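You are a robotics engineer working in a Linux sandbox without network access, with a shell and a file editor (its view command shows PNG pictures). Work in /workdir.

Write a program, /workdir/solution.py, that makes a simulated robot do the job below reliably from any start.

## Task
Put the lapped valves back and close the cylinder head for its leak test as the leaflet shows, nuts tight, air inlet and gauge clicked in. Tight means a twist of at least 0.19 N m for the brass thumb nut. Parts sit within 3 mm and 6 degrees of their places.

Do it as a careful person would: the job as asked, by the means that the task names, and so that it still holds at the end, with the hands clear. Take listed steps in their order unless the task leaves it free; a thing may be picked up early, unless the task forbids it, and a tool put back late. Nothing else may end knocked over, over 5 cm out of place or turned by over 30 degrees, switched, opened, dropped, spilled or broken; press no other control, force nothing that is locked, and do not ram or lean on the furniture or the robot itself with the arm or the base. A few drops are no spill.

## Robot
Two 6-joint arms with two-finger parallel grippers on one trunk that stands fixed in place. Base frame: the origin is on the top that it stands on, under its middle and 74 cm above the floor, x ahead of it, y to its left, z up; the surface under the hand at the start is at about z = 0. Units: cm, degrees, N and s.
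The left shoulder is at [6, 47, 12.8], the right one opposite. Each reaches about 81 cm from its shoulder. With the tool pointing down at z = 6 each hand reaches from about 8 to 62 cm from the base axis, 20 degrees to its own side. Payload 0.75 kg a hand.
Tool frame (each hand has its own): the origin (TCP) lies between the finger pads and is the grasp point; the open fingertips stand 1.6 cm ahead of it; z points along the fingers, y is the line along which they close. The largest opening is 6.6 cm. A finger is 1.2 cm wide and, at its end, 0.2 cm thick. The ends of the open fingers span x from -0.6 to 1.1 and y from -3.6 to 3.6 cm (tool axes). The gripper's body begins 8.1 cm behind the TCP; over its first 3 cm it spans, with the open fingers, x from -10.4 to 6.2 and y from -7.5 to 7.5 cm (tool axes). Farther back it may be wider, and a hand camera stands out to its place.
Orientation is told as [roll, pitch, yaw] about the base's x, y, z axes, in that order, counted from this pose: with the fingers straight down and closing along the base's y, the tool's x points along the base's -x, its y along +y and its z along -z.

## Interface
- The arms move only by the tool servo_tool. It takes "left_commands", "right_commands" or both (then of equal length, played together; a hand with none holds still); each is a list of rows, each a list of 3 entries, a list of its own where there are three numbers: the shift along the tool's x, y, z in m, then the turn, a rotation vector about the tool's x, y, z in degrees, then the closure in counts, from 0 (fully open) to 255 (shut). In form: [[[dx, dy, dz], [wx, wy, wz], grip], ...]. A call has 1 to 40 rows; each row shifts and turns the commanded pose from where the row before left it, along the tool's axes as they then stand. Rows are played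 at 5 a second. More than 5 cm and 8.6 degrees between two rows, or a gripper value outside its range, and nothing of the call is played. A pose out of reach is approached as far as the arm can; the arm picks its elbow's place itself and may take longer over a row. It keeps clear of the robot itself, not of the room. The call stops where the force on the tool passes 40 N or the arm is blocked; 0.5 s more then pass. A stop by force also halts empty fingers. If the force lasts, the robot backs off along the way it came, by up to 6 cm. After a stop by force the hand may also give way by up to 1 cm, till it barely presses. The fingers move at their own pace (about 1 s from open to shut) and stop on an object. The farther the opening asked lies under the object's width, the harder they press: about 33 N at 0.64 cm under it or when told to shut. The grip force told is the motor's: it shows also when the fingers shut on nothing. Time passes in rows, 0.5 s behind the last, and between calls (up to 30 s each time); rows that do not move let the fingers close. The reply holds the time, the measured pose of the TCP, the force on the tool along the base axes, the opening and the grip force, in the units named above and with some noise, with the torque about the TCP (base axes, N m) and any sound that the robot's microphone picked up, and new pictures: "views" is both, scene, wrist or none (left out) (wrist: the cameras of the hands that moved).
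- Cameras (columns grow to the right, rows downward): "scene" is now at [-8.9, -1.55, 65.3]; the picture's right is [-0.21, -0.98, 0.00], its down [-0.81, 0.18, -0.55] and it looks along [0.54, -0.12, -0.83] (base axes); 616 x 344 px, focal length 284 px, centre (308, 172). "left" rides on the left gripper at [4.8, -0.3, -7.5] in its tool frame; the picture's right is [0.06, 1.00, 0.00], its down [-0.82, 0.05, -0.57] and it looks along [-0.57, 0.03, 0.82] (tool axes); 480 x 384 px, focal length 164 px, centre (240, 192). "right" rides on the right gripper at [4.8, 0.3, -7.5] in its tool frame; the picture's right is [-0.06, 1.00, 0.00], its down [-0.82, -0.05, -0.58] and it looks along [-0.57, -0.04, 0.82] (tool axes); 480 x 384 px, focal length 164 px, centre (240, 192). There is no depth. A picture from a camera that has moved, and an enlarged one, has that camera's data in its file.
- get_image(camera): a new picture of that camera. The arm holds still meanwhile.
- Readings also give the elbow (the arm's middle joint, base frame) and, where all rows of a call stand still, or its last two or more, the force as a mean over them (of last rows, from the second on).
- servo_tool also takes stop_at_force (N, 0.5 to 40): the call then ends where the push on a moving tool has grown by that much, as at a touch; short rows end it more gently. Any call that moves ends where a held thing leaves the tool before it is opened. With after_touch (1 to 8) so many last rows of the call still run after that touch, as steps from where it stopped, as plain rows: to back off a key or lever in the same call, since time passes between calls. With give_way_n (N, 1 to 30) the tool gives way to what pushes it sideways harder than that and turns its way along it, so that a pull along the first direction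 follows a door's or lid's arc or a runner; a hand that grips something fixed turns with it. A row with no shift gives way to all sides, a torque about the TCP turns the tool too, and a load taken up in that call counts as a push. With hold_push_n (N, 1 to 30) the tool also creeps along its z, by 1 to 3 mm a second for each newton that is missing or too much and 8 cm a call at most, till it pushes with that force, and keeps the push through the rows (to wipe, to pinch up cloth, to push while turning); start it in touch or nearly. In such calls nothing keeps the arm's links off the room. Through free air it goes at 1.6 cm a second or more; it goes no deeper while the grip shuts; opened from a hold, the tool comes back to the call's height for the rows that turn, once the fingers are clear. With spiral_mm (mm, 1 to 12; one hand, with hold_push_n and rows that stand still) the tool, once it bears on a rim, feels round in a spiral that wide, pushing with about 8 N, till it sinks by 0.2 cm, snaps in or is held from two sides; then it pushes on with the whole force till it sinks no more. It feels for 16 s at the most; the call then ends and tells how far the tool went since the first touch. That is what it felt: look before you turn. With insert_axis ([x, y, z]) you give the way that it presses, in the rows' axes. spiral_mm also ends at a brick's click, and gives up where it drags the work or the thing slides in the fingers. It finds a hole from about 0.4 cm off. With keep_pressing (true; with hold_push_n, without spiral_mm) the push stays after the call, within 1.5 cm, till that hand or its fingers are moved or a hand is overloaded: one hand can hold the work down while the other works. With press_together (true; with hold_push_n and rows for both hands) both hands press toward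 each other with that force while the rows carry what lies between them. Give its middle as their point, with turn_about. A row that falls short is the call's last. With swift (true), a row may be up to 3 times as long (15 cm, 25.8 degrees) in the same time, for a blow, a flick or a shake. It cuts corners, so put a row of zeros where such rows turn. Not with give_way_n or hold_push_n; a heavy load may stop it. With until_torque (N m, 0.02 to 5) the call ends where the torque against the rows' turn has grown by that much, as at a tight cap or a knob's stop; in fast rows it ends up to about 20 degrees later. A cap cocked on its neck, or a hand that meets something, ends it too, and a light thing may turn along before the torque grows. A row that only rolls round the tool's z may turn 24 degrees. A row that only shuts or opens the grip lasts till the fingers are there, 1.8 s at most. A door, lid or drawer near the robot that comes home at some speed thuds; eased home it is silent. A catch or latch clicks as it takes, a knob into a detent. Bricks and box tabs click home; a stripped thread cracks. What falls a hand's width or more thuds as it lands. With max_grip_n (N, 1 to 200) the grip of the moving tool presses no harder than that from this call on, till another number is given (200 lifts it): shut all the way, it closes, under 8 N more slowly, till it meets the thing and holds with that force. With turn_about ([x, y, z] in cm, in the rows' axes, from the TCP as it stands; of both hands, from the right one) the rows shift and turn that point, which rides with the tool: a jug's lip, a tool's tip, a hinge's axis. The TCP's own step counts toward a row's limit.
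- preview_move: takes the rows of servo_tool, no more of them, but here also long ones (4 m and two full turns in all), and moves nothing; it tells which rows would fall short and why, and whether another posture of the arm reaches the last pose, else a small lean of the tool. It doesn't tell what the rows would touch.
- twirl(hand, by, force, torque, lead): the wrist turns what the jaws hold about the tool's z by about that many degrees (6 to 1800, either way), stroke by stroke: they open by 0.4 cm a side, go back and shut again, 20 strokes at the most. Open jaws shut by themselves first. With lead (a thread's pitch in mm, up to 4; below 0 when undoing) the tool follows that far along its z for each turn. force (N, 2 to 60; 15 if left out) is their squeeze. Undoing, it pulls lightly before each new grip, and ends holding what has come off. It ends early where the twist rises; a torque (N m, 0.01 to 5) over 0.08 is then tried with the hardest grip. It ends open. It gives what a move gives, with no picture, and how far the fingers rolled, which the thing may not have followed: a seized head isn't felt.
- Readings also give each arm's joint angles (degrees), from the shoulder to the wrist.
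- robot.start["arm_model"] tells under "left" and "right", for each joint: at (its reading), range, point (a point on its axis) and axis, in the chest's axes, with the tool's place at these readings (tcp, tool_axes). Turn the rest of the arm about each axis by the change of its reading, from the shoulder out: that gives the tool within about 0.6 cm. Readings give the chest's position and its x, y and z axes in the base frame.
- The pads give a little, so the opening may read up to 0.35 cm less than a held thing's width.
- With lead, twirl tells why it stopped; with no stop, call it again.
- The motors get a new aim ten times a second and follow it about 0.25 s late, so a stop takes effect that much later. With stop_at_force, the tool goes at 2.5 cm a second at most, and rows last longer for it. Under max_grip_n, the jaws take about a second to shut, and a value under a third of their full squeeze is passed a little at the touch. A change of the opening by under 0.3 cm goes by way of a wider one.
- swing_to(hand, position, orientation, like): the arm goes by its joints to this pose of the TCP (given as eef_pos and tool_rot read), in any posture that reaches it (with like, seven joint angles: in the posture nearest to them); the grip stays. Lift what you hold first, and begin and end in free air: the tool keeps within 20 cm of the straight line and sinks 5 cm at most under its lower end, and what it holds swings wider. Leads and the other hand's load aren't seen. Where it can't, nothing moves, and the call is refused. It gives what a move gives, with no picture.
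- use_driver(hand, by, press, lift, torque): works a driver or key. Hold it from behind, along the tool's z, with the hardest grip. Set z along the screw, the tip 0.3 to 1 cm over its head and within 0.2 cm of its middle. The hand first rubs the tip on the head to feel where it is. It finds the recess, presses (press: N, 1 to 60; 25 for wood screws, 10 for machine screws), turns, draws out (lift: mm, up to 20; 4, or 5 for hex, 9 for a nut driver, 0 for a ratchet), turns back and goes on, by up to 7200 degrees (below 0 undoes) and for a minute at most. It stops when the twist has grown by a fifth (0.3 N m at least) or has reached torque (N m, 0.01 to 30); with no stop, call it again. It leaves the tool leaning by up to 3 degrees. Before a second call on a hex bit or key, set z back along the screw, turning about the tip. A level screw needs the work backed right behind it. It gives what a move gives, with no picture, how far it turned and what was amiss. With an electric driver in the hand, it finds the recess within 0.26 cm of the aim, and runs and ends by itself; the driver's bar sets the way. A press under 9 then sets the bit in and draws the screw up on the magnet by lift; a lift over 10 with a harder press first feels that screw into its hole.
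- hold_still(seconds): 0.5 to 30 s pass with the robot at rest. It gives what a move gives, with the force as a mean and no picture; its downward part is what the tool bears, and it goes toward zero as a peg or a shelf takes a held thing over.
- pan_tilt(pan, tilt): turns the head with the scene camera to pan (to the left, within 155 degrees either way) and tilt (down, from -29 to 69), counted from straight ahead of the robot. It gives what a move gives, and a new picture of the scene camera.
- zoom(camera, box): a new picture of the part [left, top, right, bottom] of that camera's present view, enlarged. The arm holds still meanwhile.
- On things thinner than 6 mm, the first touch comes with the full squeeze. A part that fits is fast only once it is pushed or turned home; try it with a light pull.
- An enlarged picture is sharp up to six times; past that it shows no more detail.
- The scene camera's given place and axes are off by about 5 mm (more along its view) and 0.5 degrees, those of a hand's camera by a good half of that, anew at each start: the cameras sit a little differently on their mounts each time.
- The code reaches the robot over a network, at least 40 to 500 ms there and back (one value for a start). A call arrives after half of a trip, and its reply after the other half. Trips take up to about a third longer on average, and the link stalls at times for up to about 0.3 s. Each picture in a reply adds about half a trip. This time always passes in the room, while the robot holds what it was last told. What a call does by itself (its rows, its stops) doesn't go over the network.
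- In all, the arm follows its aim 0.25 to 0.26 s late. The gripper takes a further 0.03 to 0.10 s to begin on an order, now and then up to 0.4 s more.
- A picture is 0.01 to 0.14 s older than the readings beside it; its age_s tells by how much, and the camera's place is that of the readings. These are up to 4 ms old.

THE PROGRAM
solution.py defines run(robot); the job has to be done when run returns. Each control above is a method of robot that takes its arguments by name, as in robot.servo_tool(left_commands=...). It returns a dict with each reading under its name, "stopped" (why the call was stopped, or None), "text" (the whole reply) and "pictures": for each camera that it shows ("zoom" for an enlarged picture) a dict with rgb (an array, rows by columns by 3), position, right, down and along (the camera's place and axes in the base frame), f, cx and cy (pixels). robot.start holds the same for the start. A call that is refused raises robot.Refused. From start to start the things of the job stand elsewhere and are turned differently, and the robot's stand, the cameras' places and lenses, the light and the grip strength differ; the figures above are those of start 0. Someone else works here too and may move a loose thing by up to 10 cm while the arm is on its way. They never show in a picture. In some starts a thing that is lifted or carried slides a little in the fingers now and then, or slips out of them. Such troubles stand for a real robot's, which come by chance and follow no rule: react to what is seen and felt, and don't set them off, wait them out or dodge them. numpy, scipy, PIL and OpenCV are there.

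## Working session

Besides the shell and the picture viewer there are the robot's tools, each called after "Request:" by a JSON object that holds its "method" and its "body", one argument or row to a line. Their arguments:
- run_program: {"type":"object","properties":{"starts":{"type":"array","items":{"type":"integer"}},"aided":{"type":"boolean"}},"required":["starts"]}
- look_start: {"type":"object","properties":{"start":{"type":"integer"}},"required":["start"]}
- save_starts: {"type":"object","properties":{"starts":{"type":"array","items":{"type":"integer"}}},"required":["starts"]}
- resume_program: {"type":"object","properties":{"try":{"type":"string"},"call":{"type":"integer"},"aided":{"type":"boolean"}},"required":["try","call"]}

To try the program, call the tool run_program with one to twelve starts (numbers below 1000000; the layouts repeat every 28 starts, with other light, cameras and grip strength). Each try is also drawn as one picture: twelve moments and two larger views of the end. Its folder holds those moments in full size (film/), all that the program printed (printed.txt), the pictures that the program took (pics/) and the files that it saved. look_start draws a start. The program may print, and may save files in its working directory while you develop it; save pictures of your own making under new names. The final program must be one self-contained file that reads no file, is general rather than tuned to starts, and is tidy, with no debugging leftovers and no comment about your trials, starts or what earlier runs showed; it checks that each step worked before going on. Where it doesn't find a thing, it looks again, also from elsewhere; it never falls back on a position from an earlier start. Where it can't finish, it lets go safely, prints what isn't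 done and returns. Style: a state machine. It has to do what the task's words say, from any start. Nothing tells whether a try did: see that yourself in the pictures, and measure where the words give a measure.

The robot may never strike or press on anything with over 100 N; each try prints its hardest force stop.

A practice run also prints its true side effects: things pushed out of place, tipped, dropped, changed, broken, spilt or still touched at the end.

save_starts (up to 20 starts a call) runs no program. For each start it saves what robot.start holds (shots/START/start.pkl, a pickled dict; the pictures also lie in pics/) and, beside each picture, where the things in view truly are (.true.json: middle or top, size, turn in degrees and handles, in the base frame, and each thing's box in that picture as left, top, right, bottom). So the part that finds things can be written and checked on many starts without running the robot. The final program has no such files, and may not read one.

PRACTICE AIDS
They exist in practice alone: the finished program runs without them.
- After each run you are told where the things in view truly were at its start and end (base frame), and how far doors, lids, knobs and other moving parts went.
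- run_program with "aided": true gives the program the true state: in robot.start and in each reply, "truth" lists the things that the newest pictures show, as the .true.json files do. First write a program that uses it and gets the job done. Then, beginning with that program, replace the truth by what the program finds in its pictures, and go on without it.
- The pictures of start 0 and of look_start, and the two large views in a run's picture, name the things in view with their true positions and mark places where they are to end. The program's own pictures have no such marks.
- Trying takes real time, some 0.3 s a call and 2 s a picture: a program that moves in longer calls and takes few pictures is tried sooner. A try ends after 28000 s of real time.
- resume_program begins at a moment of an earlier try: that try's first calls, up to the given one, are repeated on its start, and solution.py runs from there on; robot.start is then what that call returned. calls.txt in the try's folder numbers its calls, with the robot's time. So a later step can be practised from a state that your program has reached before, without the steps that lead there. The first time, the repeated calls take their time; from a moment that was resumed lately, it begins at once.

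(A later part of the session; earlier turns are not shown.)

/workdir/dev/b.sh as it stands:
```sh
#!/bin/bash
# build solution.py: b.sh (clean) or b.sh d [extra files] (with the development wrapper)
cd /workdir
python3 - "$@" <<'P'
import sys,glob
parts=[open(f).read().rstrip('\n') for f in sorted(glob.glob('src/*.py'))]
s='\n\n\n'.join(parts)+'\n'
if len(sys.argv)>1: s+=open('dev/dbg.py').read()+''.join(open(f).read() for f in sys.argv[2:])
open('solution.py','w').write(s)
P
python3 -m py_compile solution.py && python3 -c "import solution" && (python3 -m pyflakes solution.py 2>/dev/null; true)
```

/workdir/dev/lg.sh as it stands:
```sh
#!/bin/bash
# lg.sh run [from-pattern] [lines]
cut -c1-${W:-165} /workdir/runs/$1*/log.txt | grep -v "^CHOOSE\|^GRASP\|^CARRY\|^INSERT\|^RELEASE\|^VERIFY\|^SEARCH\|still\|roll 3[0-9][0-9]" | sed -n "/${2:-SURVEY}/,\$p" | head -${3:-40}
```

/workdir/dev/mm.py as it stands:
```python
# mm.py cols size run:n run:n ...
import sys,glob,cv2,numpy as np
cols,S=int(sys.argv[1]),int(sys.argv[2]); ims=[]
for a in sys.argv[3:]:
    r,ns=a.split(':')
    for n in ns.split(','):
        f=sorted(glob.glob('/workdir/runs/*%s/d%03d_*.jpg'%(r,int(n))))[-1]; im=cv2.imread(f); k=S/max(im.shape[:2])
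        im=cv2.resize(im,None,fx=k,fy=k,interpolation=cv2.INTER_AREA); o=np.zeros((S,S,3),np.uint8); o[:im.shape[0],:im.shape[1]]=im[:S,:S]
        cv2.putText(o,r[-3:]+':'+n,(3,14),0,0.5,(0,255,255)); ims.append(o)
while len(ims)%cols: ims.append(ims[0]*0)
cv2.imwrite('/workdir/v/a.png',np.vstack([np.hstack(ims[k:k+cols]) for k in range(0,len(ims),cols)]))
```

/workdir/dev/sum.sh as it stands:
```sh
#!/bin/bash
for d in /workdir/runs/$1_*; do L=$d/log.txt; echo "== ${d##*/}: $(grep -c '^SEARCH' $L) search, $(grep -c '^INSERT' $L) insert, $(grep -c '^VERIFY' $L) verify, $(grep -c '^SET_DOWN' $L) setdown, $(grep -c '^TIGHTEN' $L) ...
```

View /workdir/runs/003_start0/leaf.png

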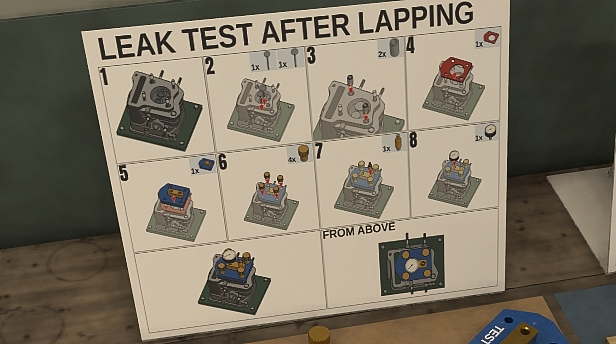

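```bash
cd /workdir && dev/b.sh d
```

```text
(no output)
```

Request:
{"method": "run_program", "body": {
  "starts": [219,220,221,222,223,209,200,203],
  "aided": true
}}

```text
start 219: the program ran to its end; ended at 920 s after 526 calls; force stops 0; side effects: none; picture: runs/036_start219/film.png
truly, at the start (base frame, cm): large lapped valve middle [33.8, -0.5, 0.7], turned 111.0 degrees; small lapped valve middle [42.9, -7.4, 0.6], turned 174.0 degrees; hollow dowel middle [18.1, -0.1, 1.0], turned -169.0 degrees; red rubber seal middle [46.5, 5.4, 1.4], turned -95.0 degrees; blue test plate middle [45.5, -23.1, 1.4], turned -94.0 degrees; brass thumb nut middle [37.2, -25.0, 1.6], turned -140.0 degrees; brass thumb nut middle [14.5, -11.2, 1.6], turned 159.0 degrees; brass thumb nut middle [31.8, -24.8, 1.6], turned -62.0 degrees; brass thumb nut middle [11.4, -26.0, 1.6], turned 171.0 degrees; pressure gauge middle [36.5, -11.9, 2.5], turned -116.0 degrees; black lamp surround middle [46.5, 46.0, 0.7], turned -90.0 degrees; nut board middle [27.3, -34.6, 0.9], turned -90.0 degrees; long reflector middle [36.5, 39.4, 1.0], turned -90.0 degrees; tail lamp leaflet middle [63.6, 46.0, 13.3], turned -90.0 degrees; white roller middle [32.3, -48.6, 1.6], turned 180.0 degrees; push rivet middle [36.2, 27.0, 1.7], turned -90.0 degrees
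truly, at the end (base frame, cm): red rubber seal middle [28.6, -13.9, 10.3], turned -90.0 degrees; blue test plate middle [28.6, -13.9, 11.9], turned -90.0 degrees; brass thumb nut middle [25.6, -11.7, 13.3], turned 136.0 degrees; brass thumb nut middle [31.6, -11.9, 13.3], turned 138.0 degrees; brass thumb nut middle [31.6, -17.8, 13.3], turned -156.0 degrees; brass thumb nut middle [25.6, -18.1, 13.3], turned 124.0 degrees; yellow air inlet middle [28.6, -16.8, 14.4], turned -178.0 degrees; pressure gauge middle [28.6, -13.4, 14.7], turned 4.0 degrees; new blue roller middle [23.3, -57.4, 1.6], turned 180.0 degrees; new blue roller middle [23.3, -53.0, 1.6], turned 180.0 degrees; white roller middle [32.3, -57.4, 1.6], turned 180.0 degrees; spacer ring middle [26.5, -68.0, 0.6], turned -90.0 degrees; white roller middle [32.3, -53.0, 1.6], turned 180.0 degrees; new blue roller middle [23.3, -48.6, 1.6], turned 180.0 degrees; pulley nut middle [33.0, -68.0, 0.7], turned -90.0 degrees; roller board middle [32.3, -53.0, 0.5], turned -90.0 degrees
All parts are fitted.

start 220: the program ran to its end; ended at 758 s after 422 calls; force stops 0; side effects: none; picture: runs/036_start220/film.png
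truly, at the start (base frame, cm): large lapped valve middle [16.0, -8.3, 0.7], turned -85.0 degrees; small lapped valve middle [32.5, 17.2, 0.6], turned -172.0 degrees; hollow dowel middle [42.4, -9.5, 1.0], turned 32.0 degrees; red rubber seal middle [44.2, 0.7, 1.4], turned -110.0 degrees; blue test plate middle [46.8, -35.0, 1.4], turned 101.0 degrees; brass thumb nut middle [16.3, -28.0, 1.6], turned 176.0 degrees; brass thumb nut middle [16.6, -13.3, 1.6], turned -41.0 degrees; brass thumb nut middle [27.9, -37.8, 2.4], turned 52.0 degrees; brass thumb nut middle [50.7, -13.6, 1.6], turned 77.0 degrees; yellow air inlet middle [19.4, -19.0, 2.2], turned -174.0 degrees; pressure gauge middle [5.5, -31.9, 2.1], turned 171.0 degrees; long reflector middle [36.5, 39.4, 1.0], turned -90.0 degrees; orange indicator bulb middle [28.6, 29.5, 2.9], turned -91.0 degrees; clear stop bulb middle [23.1, 29.6, 3.1], turned -91.0 degrees; nut board middle [28.5, -36.0, 0.9], turned -95.0 degrees; push rivet middle [34.3, 29.4, 1.7], turned -91.0 degrees
truly, at the end (base frame, cm): small lapped valve middle [27.1, -14.9, 6.0], turned 58.0 degrees; hollow dowel middle [25.6, -18.1, 10.5], turned 36.0 degrees; red rubber seal middle [28.5, -14.0, 10.3], turned -90.0 degrees; blue test plate middle [28.7, -14.0, 11.9], turned -90.0 degrees; brass thumb nut middle [31.6, -11.9, 13.3], turned 115.0 degrees; brass thumb nut middle [31.6, -17.8, 13.3], turned 133.0 degrees; brass thumb nut middle [25.6, -18.1, 13.3], turned 66.0 degrees; brass thumb nut middle [25.6, -11.7, 13.3], turned -81.0 degrees; yellow air inlet middle [28.6, -16.9, 14.4], turned -34.0 degrees; pressure gauge middle [28.6, -13.5, 14.7], turned -158.0 degrees; new blue roller middle [23.3, -57.4, 1.6], turned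 -180.0 degrees; new blue roller middle [23.3, -53.0, 1.6], turned -180.0 degrees; white roller middle [32.3, -57.4, 1.6], turned -180.0 degrees; spacer ring middle [26.5, -68.0, 0.6], turned -90.0 degrees; white roller middle [32.3, -53.0, 1.6], turned -180.0 degrees; new blue roller middle [23.3, -48.6, 1.6], turned -180.0 degrees
All parts are fitted.

start 221: the program ran to its end; ended at 804 s after 487 calls; force stops 0; side effects: none; picture: runs/036_start221/film.png
truly, at the start (base frame, cm): large lapped valve middle [15.1, -11.2, 0.7], turned 161.0 degrees; small lapped valve middle [26.5, 5.1, 0.6], turned -174.0 degrees; hollow dowel middle [49.5, -13.2, 1.0], turned -62.0 degrees; hollow dowel middle [12.8, 6.7, 1.8], turned 112.0 degrees; red rubber seal middle [41.2, 5.7, 1.4], turned -84.0 degrees; blue test plate middle [44.0, -31.0, 1.4], turned 136.0 degrees; brass thumb nut middle [11.3, -12.0, 1.6], turned -86.0 degrees; brass thumb nut middle [39.9, -14.8, 1.6], turned 52.0 degrees; brass thumb nut middle [16.8, -22.4, 1.6], turned 133.0 degrees; brass thumb nut middle [5.2, -22.8, 1.6], turned -19.0 degrees; yellow air inlet middle [6.5, -34.3, 2.2], turned -163.0 degrees; pressure gauge middle [37.3, -7.0, 2.5], turned 17.0 degrees; white roller middle [32.3, -48.6, 1.6], turned -180.0 degrees; worn brown roller middle [41.3, -48.6, 1.6], turned -180.0 degrees; white roller middle [32.3, -53.0, 1.6], turned -180.0 degrees; long reflector middle [36.5, 39.4, 1.0], turned -90.0 degrees
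truly, at the end (base frame, cm): small lapped valve middle [27.0, -14.9, 6.0], turned 31.0 degrees; hollow dowel middle [25.6, -18.1, 10.5], turned -125.0 degrees; red rubber seal middle [28.6, -14.0, 10.3], turned -90.0 degrees; blue test plate middle [28.6, -13.9, 11.9], turned -90.0 degrees; brass thumb nut middle [25.6, -18.1, 13.3], turned -147.0 degrees; brass thumb nut middle [31.6, -17.8, 13.3], turned 29.0 degrees; brass thumb nut middle [25.6, -11.7, 13.3], turned 133.0 degrees; brass thumb nut middle [31.6, -11.9, 13.3], turned -101.0 degrees; yellow air inlet middle [28.6, -16.8, 14.4], turned 106.0 degrees; pressure gauge middle [28.6, -13.4, 14.7], turned 47.0 degrees; new blue roller middle [23.3, -57.4, 1.6], turned -180.0 degrees; new blue roller middle [23.3, -53.0, 1.6], turned -180.0 degrees; white roller middle [32.3, -57.4, 1.6], turned -180.0 degrees; spacer ring middle [26.5, -68.0, 0.6], turned -90.0 degrees; white roller middle [32.3, -53.0, 1.6], turned -180.0 degrees; new blue roller middle [23.3, -48.6, 1.6], turned -180.0 degrees
All parts are fitted.

start 222: the program ran to its end; ended at 814 s after 513 calls; force stops 0; side effects: none; picture: runs/036_start222/film.png
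truly, at the start (base frame, cm): large lapped valve middle [46.8, -3.5, 0.7], turned 119.0 degrees; small lapped valve middle [40.7, -1.4, 0.6], turned -57.0 degrees; hollow dowel middle [23.9, -1.0, 1.0], turned 23.0 degrees; hollow dowel middle [50.8, 15.2, 1.0], turned 32.0 degrees; red rubber seal middle [40.3, 8.0, 1.4], turned -93.0 degrees; blue test plate middle [41.9, -33.5, 1.4], turned 89.0 degrees; brass thumb nut middle [42.8, -13.9, 1.6], turned 66.0 degrees; brass thumb nut middle [10.4, -13.2, 1.6], turned 44.0 degrees; brass thumb nut middle [46.6, -24.1, 1.6], turned 111.0 degrees; brass thumb nut middle [43.8, -8.6, 1.6], turned 18.0 degrees; yellow air inlet middle [51.1, -28.9, 2.2], turned -12.0 degrees; pressure gauge middle [18.7, -8.9, 2.5], turned -105.0 degrees; valve block middle [24.9, 6.5, 1.6], turned -90.0 degrees; clear stop bulb middle [25.0, 22.0, 3.1], turned -90.0 degrees; orange indicator bulb middle [30.5, 22.0, 2.9], turned -90.0 degrees; seal rest middle [40.0, 7.0, 0.6], turned -93.0 degrees
truly, at the end (base frame, cm): large lapped valve middle [29.6, -14.9, 6.0], turned -123.0 degrees; small lapped valve middle [27.0, -14.9, 6.0], turned 78.0 degrees; hollow dowel middle [25.6, -18.1, 10.5], turned 9.0 degrees; hollow dowel middle [31.6, -11.9, 10.5], turned -58.0 degrees; red rubber seal middle [28.6, -14.0, 10.3], turned -90.0 degrees; blue test plate middle [28.6, -13.9, 11.9], turned -90.0 degrees; brass thumb nut middle [31.6, -17.8, 13.3], turned 46.0 degrees; brass thumb nut middle [31.6, -11.9, 13.3], turned -19.0 degrees; brass thumb nut middle [25.6, -11.7, 13.3], turned 60.0 degrees; brass thumb nut middle [25.6, -18.1, 13.3], turned 1.0 degrees; yellow air inlet middle [28.6, -16.8, 14.4], turned -135.0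 degrees; pressure gauge middle [28.6, -13.4, 14.7], turned -1.0 degrees; new blue roller middle [23.3, -57.4, 1.6], turned 180.0 degrees; new blue roller middle [23.3, -53.0, 1.6], turned 180.0 degrees; white roller middle [32.3, -57.4, 1.6], turned 180.0 degrees; spacer ring middle [26.5, -68.0, 0.6], turned -90.0 degrees
All parts are fitted.

start 223: the program ran to its end; ended at 1024 s after 328 calls; force stops 0; side effects: none; picture: runs/036_start223/film.png
truly, at the start (base frame, cm): large lapped valve middle [42.3, -6.4, 0.7], turned -40.0 degrees; small lapped valve middle [49.3, -19.1, 0.6], turned 57.0 degrees; hollow dowel middle [10.9, -1.7, 1.0], turned -88.0 degrees; hollow dowel middle [24.5, 11.6, 1.8], turned 78.0 degrees; red rubber seal middle [38.2, 8.0, 1.4], turned -79.0 degrees; blue test plate middle [40.8, -29.0, 1.4], turned 86.0 degrees; brass thumb nut middle [43.2, -20.2, 1.6], turned -72.0 degrees; brass thumb nut middle [50.2, -43.3, 1.6], turned -30.0 degrees; brass thumb nut middle [7.9, -18.7, 1.6], turned -100.0 degrees; brass thumb nut middle [47.3, -14.3, 1.6], turned -77.0 degrees; yellow air inlet middle [40.9, -38.2, 2.2], turned 18.0 degrees; pressure gauge middle [29.3, -26.8, 2.5], turned -45.0 degrees; valve block middle [26.3, 7.9, 1.6], turned -88.0 degrees; nut board middle [27.3, -34.6, 0.9], turned -90.0 degrees; seal rest middle [38.1, 7.0, 0.6], turned -79.0 degrees; orange indicator bulb middle [30.5, 22.0, 2.9], turned -90.0 degrees
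truly, at the end (base frame, cm): large lapped valve middle [29.7, -14.9, 6.0], turned -126.0 degrees; small lapped valve middle [27.0, -14.9, 6.0], turned -123.0 degrees; hollow dowel middle [31.6, -11.9, 10.5], turned -68.0 degrees; red rubber seal middle [28.6, -14.0, 11.4], turned -91.0 degrees; blue test plate middle [40.8, -29.0, 1.4], turned 86.0 degrees; brass thumb nut middle [43.2, -20.2, 1.6], turned -72.0 degrees; brass thumb nut middle [50.2, -43.3, 1.6], turned -30.0 degrees; brass thumb nut middle [7.9, -18.7, 1.6], turned -100.0 degrees; brass thumb nut middle [47.3, -14.3, 1.6], turned -77.0 degrees; yellow air inlet middle [40.9, -38.2, 2.2], turned 18.0 degrees; pressure gauge middle [29.3, -26.8, 2.5], turned -45.0 degrees; new blue roller middle [23.3, -57.4, 1.6], turned -180.0 degrees; new blue roller middle [23.3, -53.0, 1.6], turned -180.0 degrees; white roller middle [32.3, -57.4, 1.6], turned -180.0 degrees; spacer ring middle [26.5, -68.0, 0.6], turned -90.0 degrees; white roller middle [32.3, -53.0, 1.6], turned -180.0 degrees
Not done: seal, plate, thumb nut 1, thumb nut 2, thumb nut 3, thumb nut 4, air inlet, gauge

start 209: the program ran to its end; ended at 1070 s after 538 calls; force stops 0; side effects: none; picture: runs/036_start209/film.png
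truly, at the start (base frame, cm): large lapped valve middle [34.7, 1.5, 1.6], turned 51.0 degrees; small lapped valve middle [7.1, 6.9, 0.6], turned 156.0 degrees; hollow dowel middle [38.6, -5.7, 1.0], turned -145.0 degrees; hollow dowel middle [51.1, 2.7, 1.0], turned 113.0 degrees; red rubber seal middle [38.9, 15.4, 1.4], turned -105.0 degrees; blue test plate middle [43.0, -32.1, 1.4], turned 90.0 degrees; brass thumb nut middle [24.7, 2.1, 1.6], turned -165.0 degrees; brass thumb nut middle [9.4, -35.4, 1.2], turned 162.0 degrees; brass thumb nut middle [38.2, -23.2, 1.6], turned 136.0 degrees; brass thumb nut middle [16.5, -2.2, 1.6], turned 9.0 degrees; yellow air inlet middle [40.0, -12.9, 2.2], turned 115.0 degrees; pressure gauge middle [49.5, -8.1, 2.5], turned 127.0 degrees; valve block middle [24.8, 11.5, 1.6], turned -90.0 degrees; seal rest middle [38.4, 14.5, 0.6], turned -105.0 degrees; orange indicator bulb middle [30.5, 27.0, 2.9], turned -90.0 degrees; push rivet middle [36.2, 27.0, 1.7], turned -90.0 degrees
truly, at the end (base frame, cm): large lapped valve middle [29.7, -9.9, 6.0], turned -164.0 degrees; hollow dowel middle [31.6, -6.9, 10.5], turned -18.0 degrees; hollow dowel middle [25.6, -13.1, 10.5], turned -7.0 degrees; red rubber seal middle [28.6, -9.0, 10.3], turned -91.0 degrees; blue test plate middle [28.6, -8.9, 11.9], turned -90.0 degrees; brass thumb nut middle [31.6, -12.8, 13.3], turned -48.0 degrees; brass thumb nut middle [25.6, -6.7, 13.3], turned -95.0 degrees; brass thumb nut middle [25.6, -13.1, 13.3], turned 131.0 degrees; brass thumb nut middle [31.6, -6.9, 13.3], turned -6.0 degrees; yellow air inlet middle [28.5, -11.8, 14.4], turned 142.0 degrees; pressure gauge middle [28.5, -8.4, 14.7], turned 157.0 degrees; spacer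 ring middle [26.5, -63.0, 0.6], turned -90.0 degrees; new blue roller middle [23.3, -52.4, 1.6], turned -180.0 degrees; pulley nut middle [33.0, -63.0, 0.7], turned -90.0 degrees; white roller middle [32.3, -52.4, 1.6], turned -180.0 degrees; new blue roller middle [23.3, -48.0, 1.6], turned -180.0 degrees
All parts are fitted.

start 200: the program ran to its end; ended at 1126 s after 584 calls; force stops 0; side effects: none; picture: runs/036_start200/film.png
truly, at the start (base frame, cm): large lapped valve middle [7.0, -13.9, 0.7], turned -29.0 degrees; small lapped valve middle [19.4, -1.3, 1.0], turned 45.0 degrees; hollow dowel middle [44.5, 3.9, 1.0], turned -48.0 degrees; red rubber seal middle [44.3, -11.5, 1.4], turned -83.0 degrees; blue test plate middle [44.4, -32.8, 1.4], turned -6.0 degrees; brass thumb nut middle [24.2, -45.9, 2.4], turned 158.0 degrees; brass thumb nut middle [41.1, -43.6, 1.6], turned -55.0 degrees; brass thumb nut middle [27.2, -35.7, 1.6], turned 133.0 degrees; brass thumb nut middle [30.6, -12.5, 1.6], turned -37.0 degrees; yellow air inlet middle [47.5, -24.6, 2.2], turned -106.0 degrees; pressure gauge middle [16.3, -31.1, 2.1], turned -54.0 degrees; nut board middle [24.5, -45.8, 0.9], turned -91.0 degrees; white roller middle [32.3, -58.6, 1.6], turned -180.0 degrees; worn brown roller middle [41.3, -58.6, 1.6], turned -180.0 degrees; new blue roller middle [23.3, -58.6, 1.6], turned -180.0 degrees; white roller middle [32.3, -63.0, 1.6], turned -180.0 degrees
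truly, at the end (base frame, cm): small lapped valve middle [27.1, -24.9, 6.0], turned -141.0 degrees; hollow dowel middle [31.6, -21.9, 10.5], turned 94.0 degrees; red rubber seal middle [28.5, -24.0, 10.3], turned -90.0 degrees; blue test plate middle [28.5, -23.9, 11.9], turned -90.0 degrees; brass thumb nut middle [25.6, -28.1, 13.3], turned 173.0 degrees; brass thumb nut middle [31.6, -21.9, 13.3], turned -43.0 degrees; brass thumb nut middle [31.6, -27.8, 13.3], turned 52.0 degrees; brass thumb nut middle [25.6, -21.7, 13.3], turned -118.0 degrees; yellow air inlet middle [28.4, -26.8, 14.4], turned -164.0 degrees; pressure gauge middle [28.4, -23.4, 14.7], turned 32.0 degrees; new blue roller middle [23.3, -63.0, 1.6], turned -180.0 degrees; new blue roller middle [23.3, -58.6, 1.6], turned -180.0 degrees; new blue roller middle [23.3, -67.4, 1.6], turned -180.0 degrees; white roller middle [32.3, -63.0, 1.6], turned -180.0 degrees; white roller middle [32.3, -58.6, 1.6], turned -180.0 degrees; white roller middle [32.3, -67.4, 1.6], turned -180.0 degrees
All parts are fitted.

start 203: the program ran to its end; ended at 984 s after 473 calls; force stops 0; side effects: none; picture: runs/036_start203/film.png
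truly, at the start (base frame, cm): large lapped valve middle [31.0, 8.3, 0.7], turned 170.0 degrees; small lapped valve middle [40.9, -8.5, 0.6], turned 120.0 degrees; hollow dowel middle [13.4, -11.5, 1.0], turned 112.0 degrees; red rubber seal middle [40.9, 7.4, 1.4], turned -90.0 degrees; blue test plate middle [43.6, -30.1, 1.4], turned 171.0 degrees; brass thumb nut middle [16.2, -18.0, 1.6], turned 92.0 degrees; brass thumb nut middle [15.2, -27.6, 1.6], turned 72.0 degrees; brass thumb nut middle [45.4, -44.8, 1.6], turned 99.0 degrees; brass thumb nut middle [13.2, -1.9, 1.6], turned -53.0 degrees; yellow air inlet middle [41.7, -14.7, 2.2], turned 147.0 degrees; pressure gauge middle [26.6, -25.4, 1.8], turned -18.0 degrees; valve block middle [24.2, 8.2, 1.6], turned -94.0 degrees; nut board middle [27.3, -34.6, 0.9], turned -90.0 degrees; clear stop bulb middle [25.0, 22.0, 3.1], turned -90.0 degrees; orange indicator bulb middle [30.5, 22.0, 2.9], turned -90.0 degrees; seal rest middle [40.7, 6.4, 0.6], turned -90.0 degrees
truly, at the end (base frame, cm): large lapped valve middle [29.6, -14.9, 6.0], turned 61.0 degrees; small lapped valve middle [27.1, -14.9, 6.0], turned -104.0 degrees; hollow dowel middle [25.6, -18.1, 10.5], turned 67.0 degrees; red rubber seal middle [28.6, -14.0, 10.3], turned -90.0 degrees; blue test plate middle [28.6, -13.9, 11.9], turned -90.0 degrees; brass thumb nut middle [25.6, -11.7, 13.3], turned 117.0 degrees; brass thumb nut middle [31.6, -17.8, 13.3], turned 148.0 degrees; brass thumb nut middle [31.6, -11.9, 13.3], turned 113.0 degrees; brass thumb nut middle [25.6, -18.1, 13.3], turned 171.0 degrees; yellow air inlet middle [28.6, -16.8, 14.4], turned 162.0 degrees; pressure gauge middle [28.6, -13.4, 14.7], turned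 139.0 degrees; new blue roller middle [23.3, -57.4, 1.6], turned -180.0 degrees; new blue roller middle [23.3, -53.0, 1.6], turned -180.0 degrees; white roller middle [32.3, -57.4, 1.6], turned -180.0 degrees; spacer ring middle [26.5, -68.0, 0.6], turned -90.0 degrees; white roller middle [32.3, -53.0, 1.6], turned -180.0 degrees
All parts are fitted.
```

```bash
cd /workdir; dev/sum.sh 036 | head -40; W=180 dev/lg.sh 036_start223 "plan seal" 45
```

```text
== 036_start200: 3 search, 12 insert, 12 verify, 2 setdown, 8 tighten, FINISH t=1114 c=582 real=1407
grasp: stopped in row 2 (right hand): the held thing left the tool; the commanded pose is now the measured one
== 036_start203: 3 search, 12 insert, 12 verify, 2 setdown, 4 tighten, FINISH t=976 c=471 real=1011
   look2 False [0.00 0.00 0.00] 0.01  true[13.59 -32.72 9.63] d22
== 036_start209: 3 search, 12 insert, 12 verify, 4 setdown, 4 tighten, FINISH t=1064 c=536 real=1181
carry: stopped in row 10 (right hand): the held thing left the tool; the commanded pose is now the measured on
== 036_start219: 11 search, 12 insert, 12 verify, 2 setdown, 4 tighten, FINISH t=913 c=524 real=997
carry: stopped in row 5 (right hand): the held thing left the tool; the commanded pose is now the measured one
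== 036_start220: 2 search, 12 insert, 12 verify, 0 setdown, 4 tighten, FINISH t=751 c=420 real=786
   look2 False [0.00 0.00 0.00] 0.01  true[32.56 6.17 -0.07] d15
== 036_start221: 1 search, 12 insert, 12 verify, 1 setdown, 4 tighten, FINISH t=797 c=485 real=869
== 036_start222: 2 search, 13 insert, 14 verify, 0 setdown, 4 tighten, FINISH t=808 c=511 real=909
== 036_start223: 76 search, 6 insert, 7 verify, 1 setdown, 0 tighten, FINISH t=1006 c=325 real=1089
   plan seal [37.99 8.77 1.35] -> seal right lean -15 z0.1 depth 0.45 cost 2.5
APPROACH t=261 c=149 real=308
   look seal d [0.06 0.09 -0.06] z 1.29 tilt 0 merit 0.83 d32
   look2 True [-0.00 -0.01 0.00] 0.80  true[0.15 -0.85 0.11] d33
   line off [-0.21 0.01 -0.30 0.28 -0.35 -0.30] lag [-0.00 -1.01 -0.30 0.04 0.07 -0.01] [0.14 0.74 0.58 0.20 0.37 0.09]
   line off [-0.22 -0.02 -0.31 0.24 -0.35 -0.11] lag [-0.00 -1.09 -0.33 0.04 0.06 -0.01] [0.14 0.76 0.57 0.20 0.37 0.09]
   at [0.06 0.13 -0.15] [10.30 16.30 -3.50]
   held [-0.01 0.05 -0.01] [-0.10 -0.12 -0.92] 0.71 gap 1.47  true[0.11 -0.79 -0.00] d34
   held [-0.04 -0.05 -0.01] [-0.57 0.05 -1.94] 0.66 gap 1.46  true[0.12 -0.78 -0.01] d35
   site [-0.00 -0.01 0.01 -0.01 -0.03 -0.01] 0.63 n179 d36
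   trim [-0.03 0.02 2.93] tilt 0.3 F [-0.50 -0.10 4.00] 
   sunk [0.00 0.03 2.29] tilt 1.1 F [0.40 0.70 6.20] 
   sunk [-0.01 0.00 1.80] tilt 1.8 F [-1.00 -1.60 4.30] 
   line off [0.15 -0.03 0.42 -0.04 0.14 -0.60] lag [0.00 -0.86 -0.29 0.05 0.02 -0.01] [0.14 0.77 0.56 0.20 0.37 0.09]
   down 1.2 [-0.03 -0.00 1.64] tilt 0.2 F [6.00 9.30 2.40] 
   fitted [-0.02 -0.04 -0.13 -0.36 0.28 -1.05] 0.34  true[0.18 -0.77 1.16] d37
   fitted [0.00 -0.06 -0.11 -0.28 -0.00 -0.02] 0.22  true[0.17 -0.75 1.14] d38
   fitted [-0.02 -0.05 -0.13 -0.22 0.13 -1.04] 0.35  true[0.18 -0.78 1.16] d39
   seen thumb nut [7.89 -17.94 1.60] t0 0.74 leaf 54.2 d40
   seen thumb nut [47.22 -13.47 1.60] t0 0.78 | thumb nut [43.07 -19.30 1.60] t0 0.78 leaf 54.2 d41
   seen  leaf 54.2 d42
   seen gauge [29.20 -25.96 2.50] t0 0.69 leaf 54.2 d43
   seen  leaf 54.2 d44
   seen thumb nut [7.88 -17.94 1.60] t0 0.77 leaf 54.2 d45
   seen  leaf 54.2 d46
   seen  leaf 54.2 d47
   seen thumb nut [50.13 -42.34 1.60] t0 0.76 | air inlet [40.79 -37.27 2.15] t0 0.56 leaf 54.2 d48
   seen  leaf 54.2 d49
   seen thumb nut [7.86 -17.96 1.60] t0 0.69 leaf 54.2 d50
   seen  leaf 54.2 d51
   seen thumb nut [43.01 -19.25 1.60] t0 0.70 leaf 54.2 d52
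   seen gauge [29.21 -25.96 2.50] t0 0.75 | thumb nut [42.12 -25.77 1.20] t91 0.45 | thumb nut [42.50 -27.58 1.54] t54 0.33 leaf 54.2 d53
   seen  leaf 54.2 d54
   seen thumb nut [7.84 -17.96 1.60] t0 0.66 leaf 54.2 d55
   seen  leaf 54.2 d56
   seen thumb nut [43.06 -19.25 1.60] t0 0.70 | thumb nut [47.22 -13.44 1.60] t0 0.70 leaf 54.2 d57
   seen thumb nut [47.21 -13.46 1.60] t0 0.76 leaf 54.2 d58
   seen  leaf 54.2 d59
   seen  leaf 54.2 d60
   seen  leaf 54.2 d61
   seen gauge [29.24 -25.97 2.50] t0 0.72 leaf 54.2 d62
   seen thumb nut [50.19 -42.29 1.60] t0 0.79 leaf 54.2 d63
   seen  leaf 54.2 d64
   seen  leaf 54.2 d65
   seen thumb nut [43.10 -19.32 1.60] t0 0.70 | thumb nut [29.63 3.24 1.50] t81 0.37 leaf 54.2 d66
```

```bash
cd /workdir && python3 dev/mm.py 3 520 036_start223:34,35,36,37,38,39; grep -h -A1 -E "^   down (1\.[0-9]|0\.[69])" runs/03[2456]_*/log.txt >/dev/null; for f in runs/03[2456]_*/log.txt; do sed -n '/plan seal/,/Fitted: seal/p' $f | grep -E "plan seal|down|fitted" | cut -c1-110 | awk -v f=${f:5:12} '/plan/{s=$(NF-5)" "$(NF-4)" "$(NF-3) " " $(NF-2)} /down/{d=$2" "$5} /fitted/{r=r" | z"$4" "$8" true"$(NF-1)} END{print f,s,d,r}'; done | cut -c1-150
```

```text
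032_start141 0 z0.1 depth 0.45 0.9 1.11]  | z0.01 0.88 true0.06]
032_start144 0 z0.1 depth 0.45 1.2 1.35]  | z0.01 0.88 true0.00]
032_start145 -8 z0.1 depth 0.45 1.2 1.18]  | z-0.03 0.88 true0.07]
032_start147 -15 z0.1 depth 0.45 1.2 1.11]  | z-0.00 0.76 true0.05]
032_start148 15 z0.1 depth 0.45 1.2 0.49]  | z-0.02 0.87 true0.06]
032_start150 22 z0.1 depth 0.45 1.2 1.11]  | z0.02 0.91 true0.01]
032_start153 15 z0.1 depth 0.45 1.2 1.16]  | z0.01 0.88 true0.04]
032_start155   
034_start198 0 z0.1 depth 0.45 1.2 1.16]  | z-0.01 0.88 true0.05]
034_start199 8 z0.1 depth 0.45 1.2 1.39]  | z-0.01 0.89 true0.06]
034_start202 -8 z0.1 depth 0.45 1.2 1.09]  | z-0.00 0.90 true0.03]
034_start208 15 z0.1 depth 0.45 1.2 0.67]  | z-0.01 0.86 true0.05]
034_start210 -8 z0.1 depth 0.45 1.2 1.33]  | z-0.02 0.88 true0.07]
034_start211 -8 z0.1 depth 0.45 1.2 1.60]  | z0.01 0.89 true0.02]
034_start214 22 z0.1 depth 0.10 0.9 0.88]  | z-0.01 0.90 true0.05]
034_start218 15 z0.1 depth 0.10 0.9 0.80]  | z-0.03 0.91 true0.07]
035_start196 22 z0.1 depth 0.10 1.2 1.35]  | z0.00 0.89 true-0.00]
035_start205 22 z0.1 depth 0.10 1.2 1.47]  | z-0.02 0.90 true0.02]
035_start207 -15 z0.1 depth 0.45 1.2 1.04]  | z-0.01 0.80 true0.06]
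035_start212 -8 z0.1 depth 0.45 1.2 1.52]  | z0.01 0.90 true0.02]
035_start213 0 z0.1 depth 0.45 1.2 1.43]  | z0.00 0.92 true0.03]
035_start215 -22 z0.1 depth 0.45 1.2 1.11]  | z-0.00 0.82 true0.04]
035_start216 22 z0.1 depth 0.10 1.2 1.35]  | z-0.01 0.90 true0.07]
035_start217 22 z0.1 depth 0.10 0.9 0.97]  | z-0.01 0.88 true0.07]
036_start200 0 z0.1 depth 0.45 1.2 1.26]  | z0.01 0.89 true0.08]
036_start203 -15 z0.1 depth 0.45 1.2 1.20]  | z0.00 0.83 true0.02]
036_start209 15 z0.1 depth 0.45 1.2 1.19]  | z-0.02 0.89 true0.05]
036_start219 22 z0.1 depth 0.10 1.2 1.46]  | z0.01 0.88 true0.03]
036_start220 -8 z0.1 depth 0.45 1.2 1.40]  | z-0.01 0.90 true0.04]
036_start221 -15 z0.1 depth 0.45 0.9 1.42]  | z-0.01 0.82 true0.03]
036_start222 -15 z0.1 depth 0.45 0.9 1.36]  | z0.01 0.83 true0.02]
036_start223 -15 z0.1 depth 0.45 1.2 1.64]  | z-0.13 0.34 true1.16] | z-0.11 0.22 true1.14] | z-0.13 0.35 true1.16]
```

View /workdir/v/a.png

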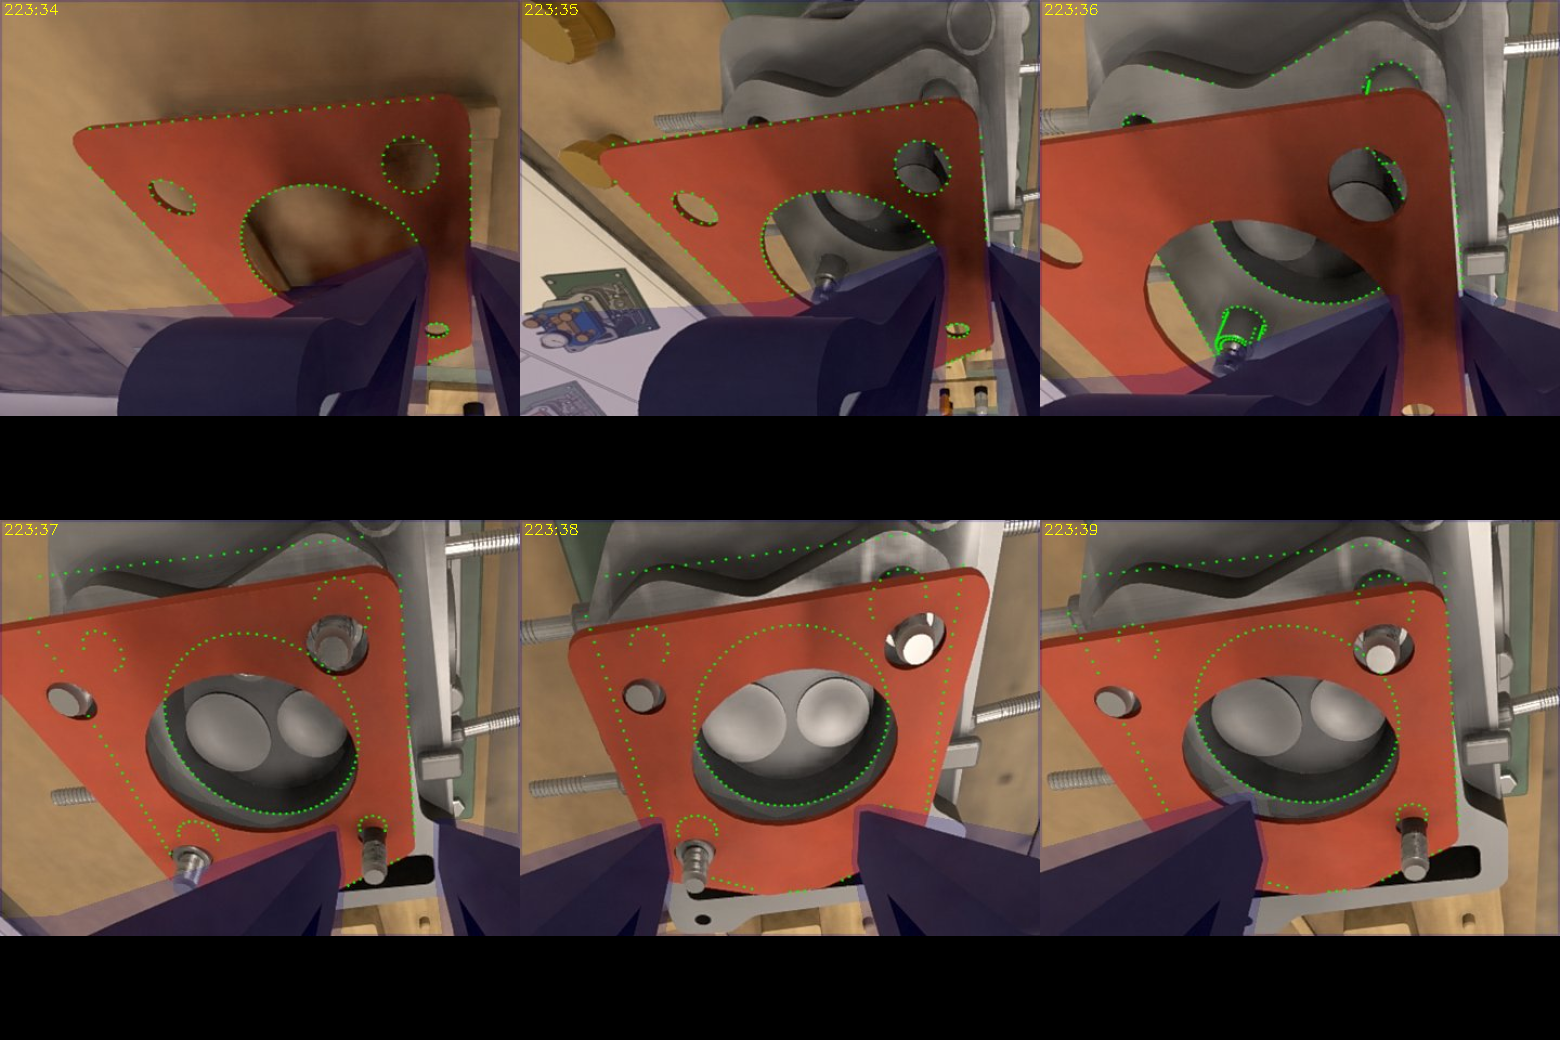

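```bash
cd /workdir && cat dev/e32.py | head -40; sed -n '/^def locate/,/^class/p' src/60_sight.py; sed -n '/^def fit/,/^def /p' src/30_edges.py; grep -n "" runs/036_start223/calls.txt | sed -n 150,180p | cut -c1-120
```

```text
_choose=Job.choose; _tighten=Job.tighten; G['targets']={}
def tighten(self):
    G['targets'][self.plan.seat.name]=self.target.copy(); return _tighten(self)
def choose(self):
    if not self.todo and not G.get('re') and self.hand is self.hands[0] and self.robot.start['pictures']['scene']['f']*1000%2<1.2:
        pass
    if self.todo and self.todo[0].name=='air inlet' and not G.get('re') and self.hand is self.hands[0]:
        G['re']=1; hand=self.hand; G['state']='recheck'; print('RECHECK')
        self.target=G['targets']['thumb nut 1']; hand.line(shifted(hand.tool,EZ*1.0)); self.regrip_nut()
        for _ in range(6): hand.roll(3.5,0)
        hand.set_gap(3.1); hand.line(shifted(hand.tool,EZ*4))
    return _choose(self)
Job.choose=choose; Job.tighten=tighten
def locate(shape, guesses, views, stiffness, radius, count=3):
    """The best fit of a shape within radius cm of one of the guesses, and the share of its edges found."""
    view, starts = views[-1], []
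    for guess in guesses:
        pixels = radius * view.scale_at(guess[:3, 3])
        slack = int(np.clip(pixels / 14, 1, 4))
        starts += [(score, start, guess) for score, start in sweep(shape, guess, view, pixels + 2, slack, count)]
    best = guesses[0], 0.0
    for _, start, guess in sorted(starts, key=lambda entry: -entry[0])[:count + 1]:
        reaches = (2 * slack + 2, 1.5 * slack + 2, 3, 3, 2.5, 2)
        best = max(best, fit(shape, start, views, stiffness, reaches, guess), key=lambda result: result[1])
    return best


def certainty(shape, placed, view, floor):
    """Weights for the six directions of a nudge, by how well the view pins the shape down."""
    offsets, weights, slopes = edge_terms(shape, placed, view, 2)
    weights = weights / (1 + (offsets / 0.8) ** 2) ** 2
    doubt = 1.5 ** 2 * np.linalg.inv(slopes.T @ (weights[:, None] * slopes) + 0.01 * np.eye(6))
    return np.linalg.cholesky(np.linalg.inv(doubt + np.diag(np.repeat(floor, 3)) ** 2)).T


def camera_postures(hand, target, distance, aim, leans, roll_step):
    """Joint angles in reach, with the line of sight, from which the camera has a target in direction aim (tool axes)."""
    outward = heading(target - SHOULDERS[hand.side])
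    for lean, roll in itertools.product(leans, range(0, 360, roll_step)):
        for way in range(0, 360 if lean else 1, 45):
            rotation = turn(level(outward + way) * lean) @ turn(EZ * (outward + roll)) @ TOOL_DOWN
            sight = rotation @ unit(aim)
            q = hand.joints_for(pose(target - distance * sight - rotation @ hand.mount()[:3, 3], rotation))
            if sight[2] < -0.66 and joint_margin(q) > 8 and abs(q[3]) < 70 and abs(q[5]) < 140:
                yield q, sight


def deck_colours(view, head, shape):
    """Colours of the bare deck, which is grey and so gives a camera's colour cast."""
    points = np.array(BARE_DECK, float)
    pixels = view.project(apply(head, points))
    return list(view.lookup(view.rgb, pixels)[view.shows(pixels) & ~shape.blocks(points, apply(inverse(head), view.eye))])


class Calibration:
def fit(shape, guess, views, stiffness, reaches=(8, 6, 4, 3, 2.5, 2, 2), expected=None):
    """Move the shape till its edges lie on those of the pictures.

    The stiffness ties it to the expected pose (by default the guess). Returns the pose and the
    share of edges that were found on it.
    """
    expected = guess if expected is None else expected
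    placed, share = guess, 0.0
    for reach in reaches:
        terms = [edge_terms(shape, placed, view, reach) for view in views]
        offsets, weights, slopes = (np.concatenate(part) for part in zip(*terms))
        if len(offsets) < 12:
            return placed, 0.0
        pull, step = stiffness @ difference(placed, expected), np.zeros(6)
        independent = min(1.0, 25 * len(views) / len(offsets))
        for width in (0.6 * reach, 0.4 * reach, 0.3 * reach):
            misfit = offsets - slopes @ step
            trust = independent * weights / (1 + (misfit / width) ** 2) ** 2 / (0.3 + 0.5 * width ** 2)
            step = np.linalg.solve(slopes.T @ (trust[:, None] * slopes) + stiffness, slopes.T @ (trust * offsets) + pull)
        placed = nudged(placed, step)
        share = float(np.mean(weights * np.exp(-((offsets - slopes @ step) / 1.5) ** 2)))
    return placed, share


def padded(maps, margin):
150:150 264.6 s servo_tool
151:151 264.8 s zoom
152:152 266.2 s servo_tool
153:153 266.4 s zoom
154:154 267.9 s servo_tool
155:155 268.8 s servo_tool
156:156 269.7 s servo_tool
157:157 271.0 s servo_tool
158:158 272.1 s servo_tool
159:159 272.3 s zoom
160:160 277.5 s servo_tool
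161:161 277.7 s zoom
162:162 278.1 s zoom
163:163 279.2 s servo_tool
164:164 280.1 s servo_tool
165:165 281.1 s servo_tool
166:166 282.1 s servo_tool
167:167 283.2 s servo_tool
168:168 284.3 s servo_tool
169:169 285.6 s servo_tool
170:170 285.8 s zoom
171:171 287.2 s servo_tool
172:172 287.4 s zoom
173:173 288.8 s servo_tool
174:174 289.0 s zoom
175:175 292.5 s servo_tool
176:176 292.7 s zoom
177:177 302.3 s servo_tool
178:178 302.5 s zoom
179:179 310.8 s servo_tool
180:180 311.0 s zoom
```

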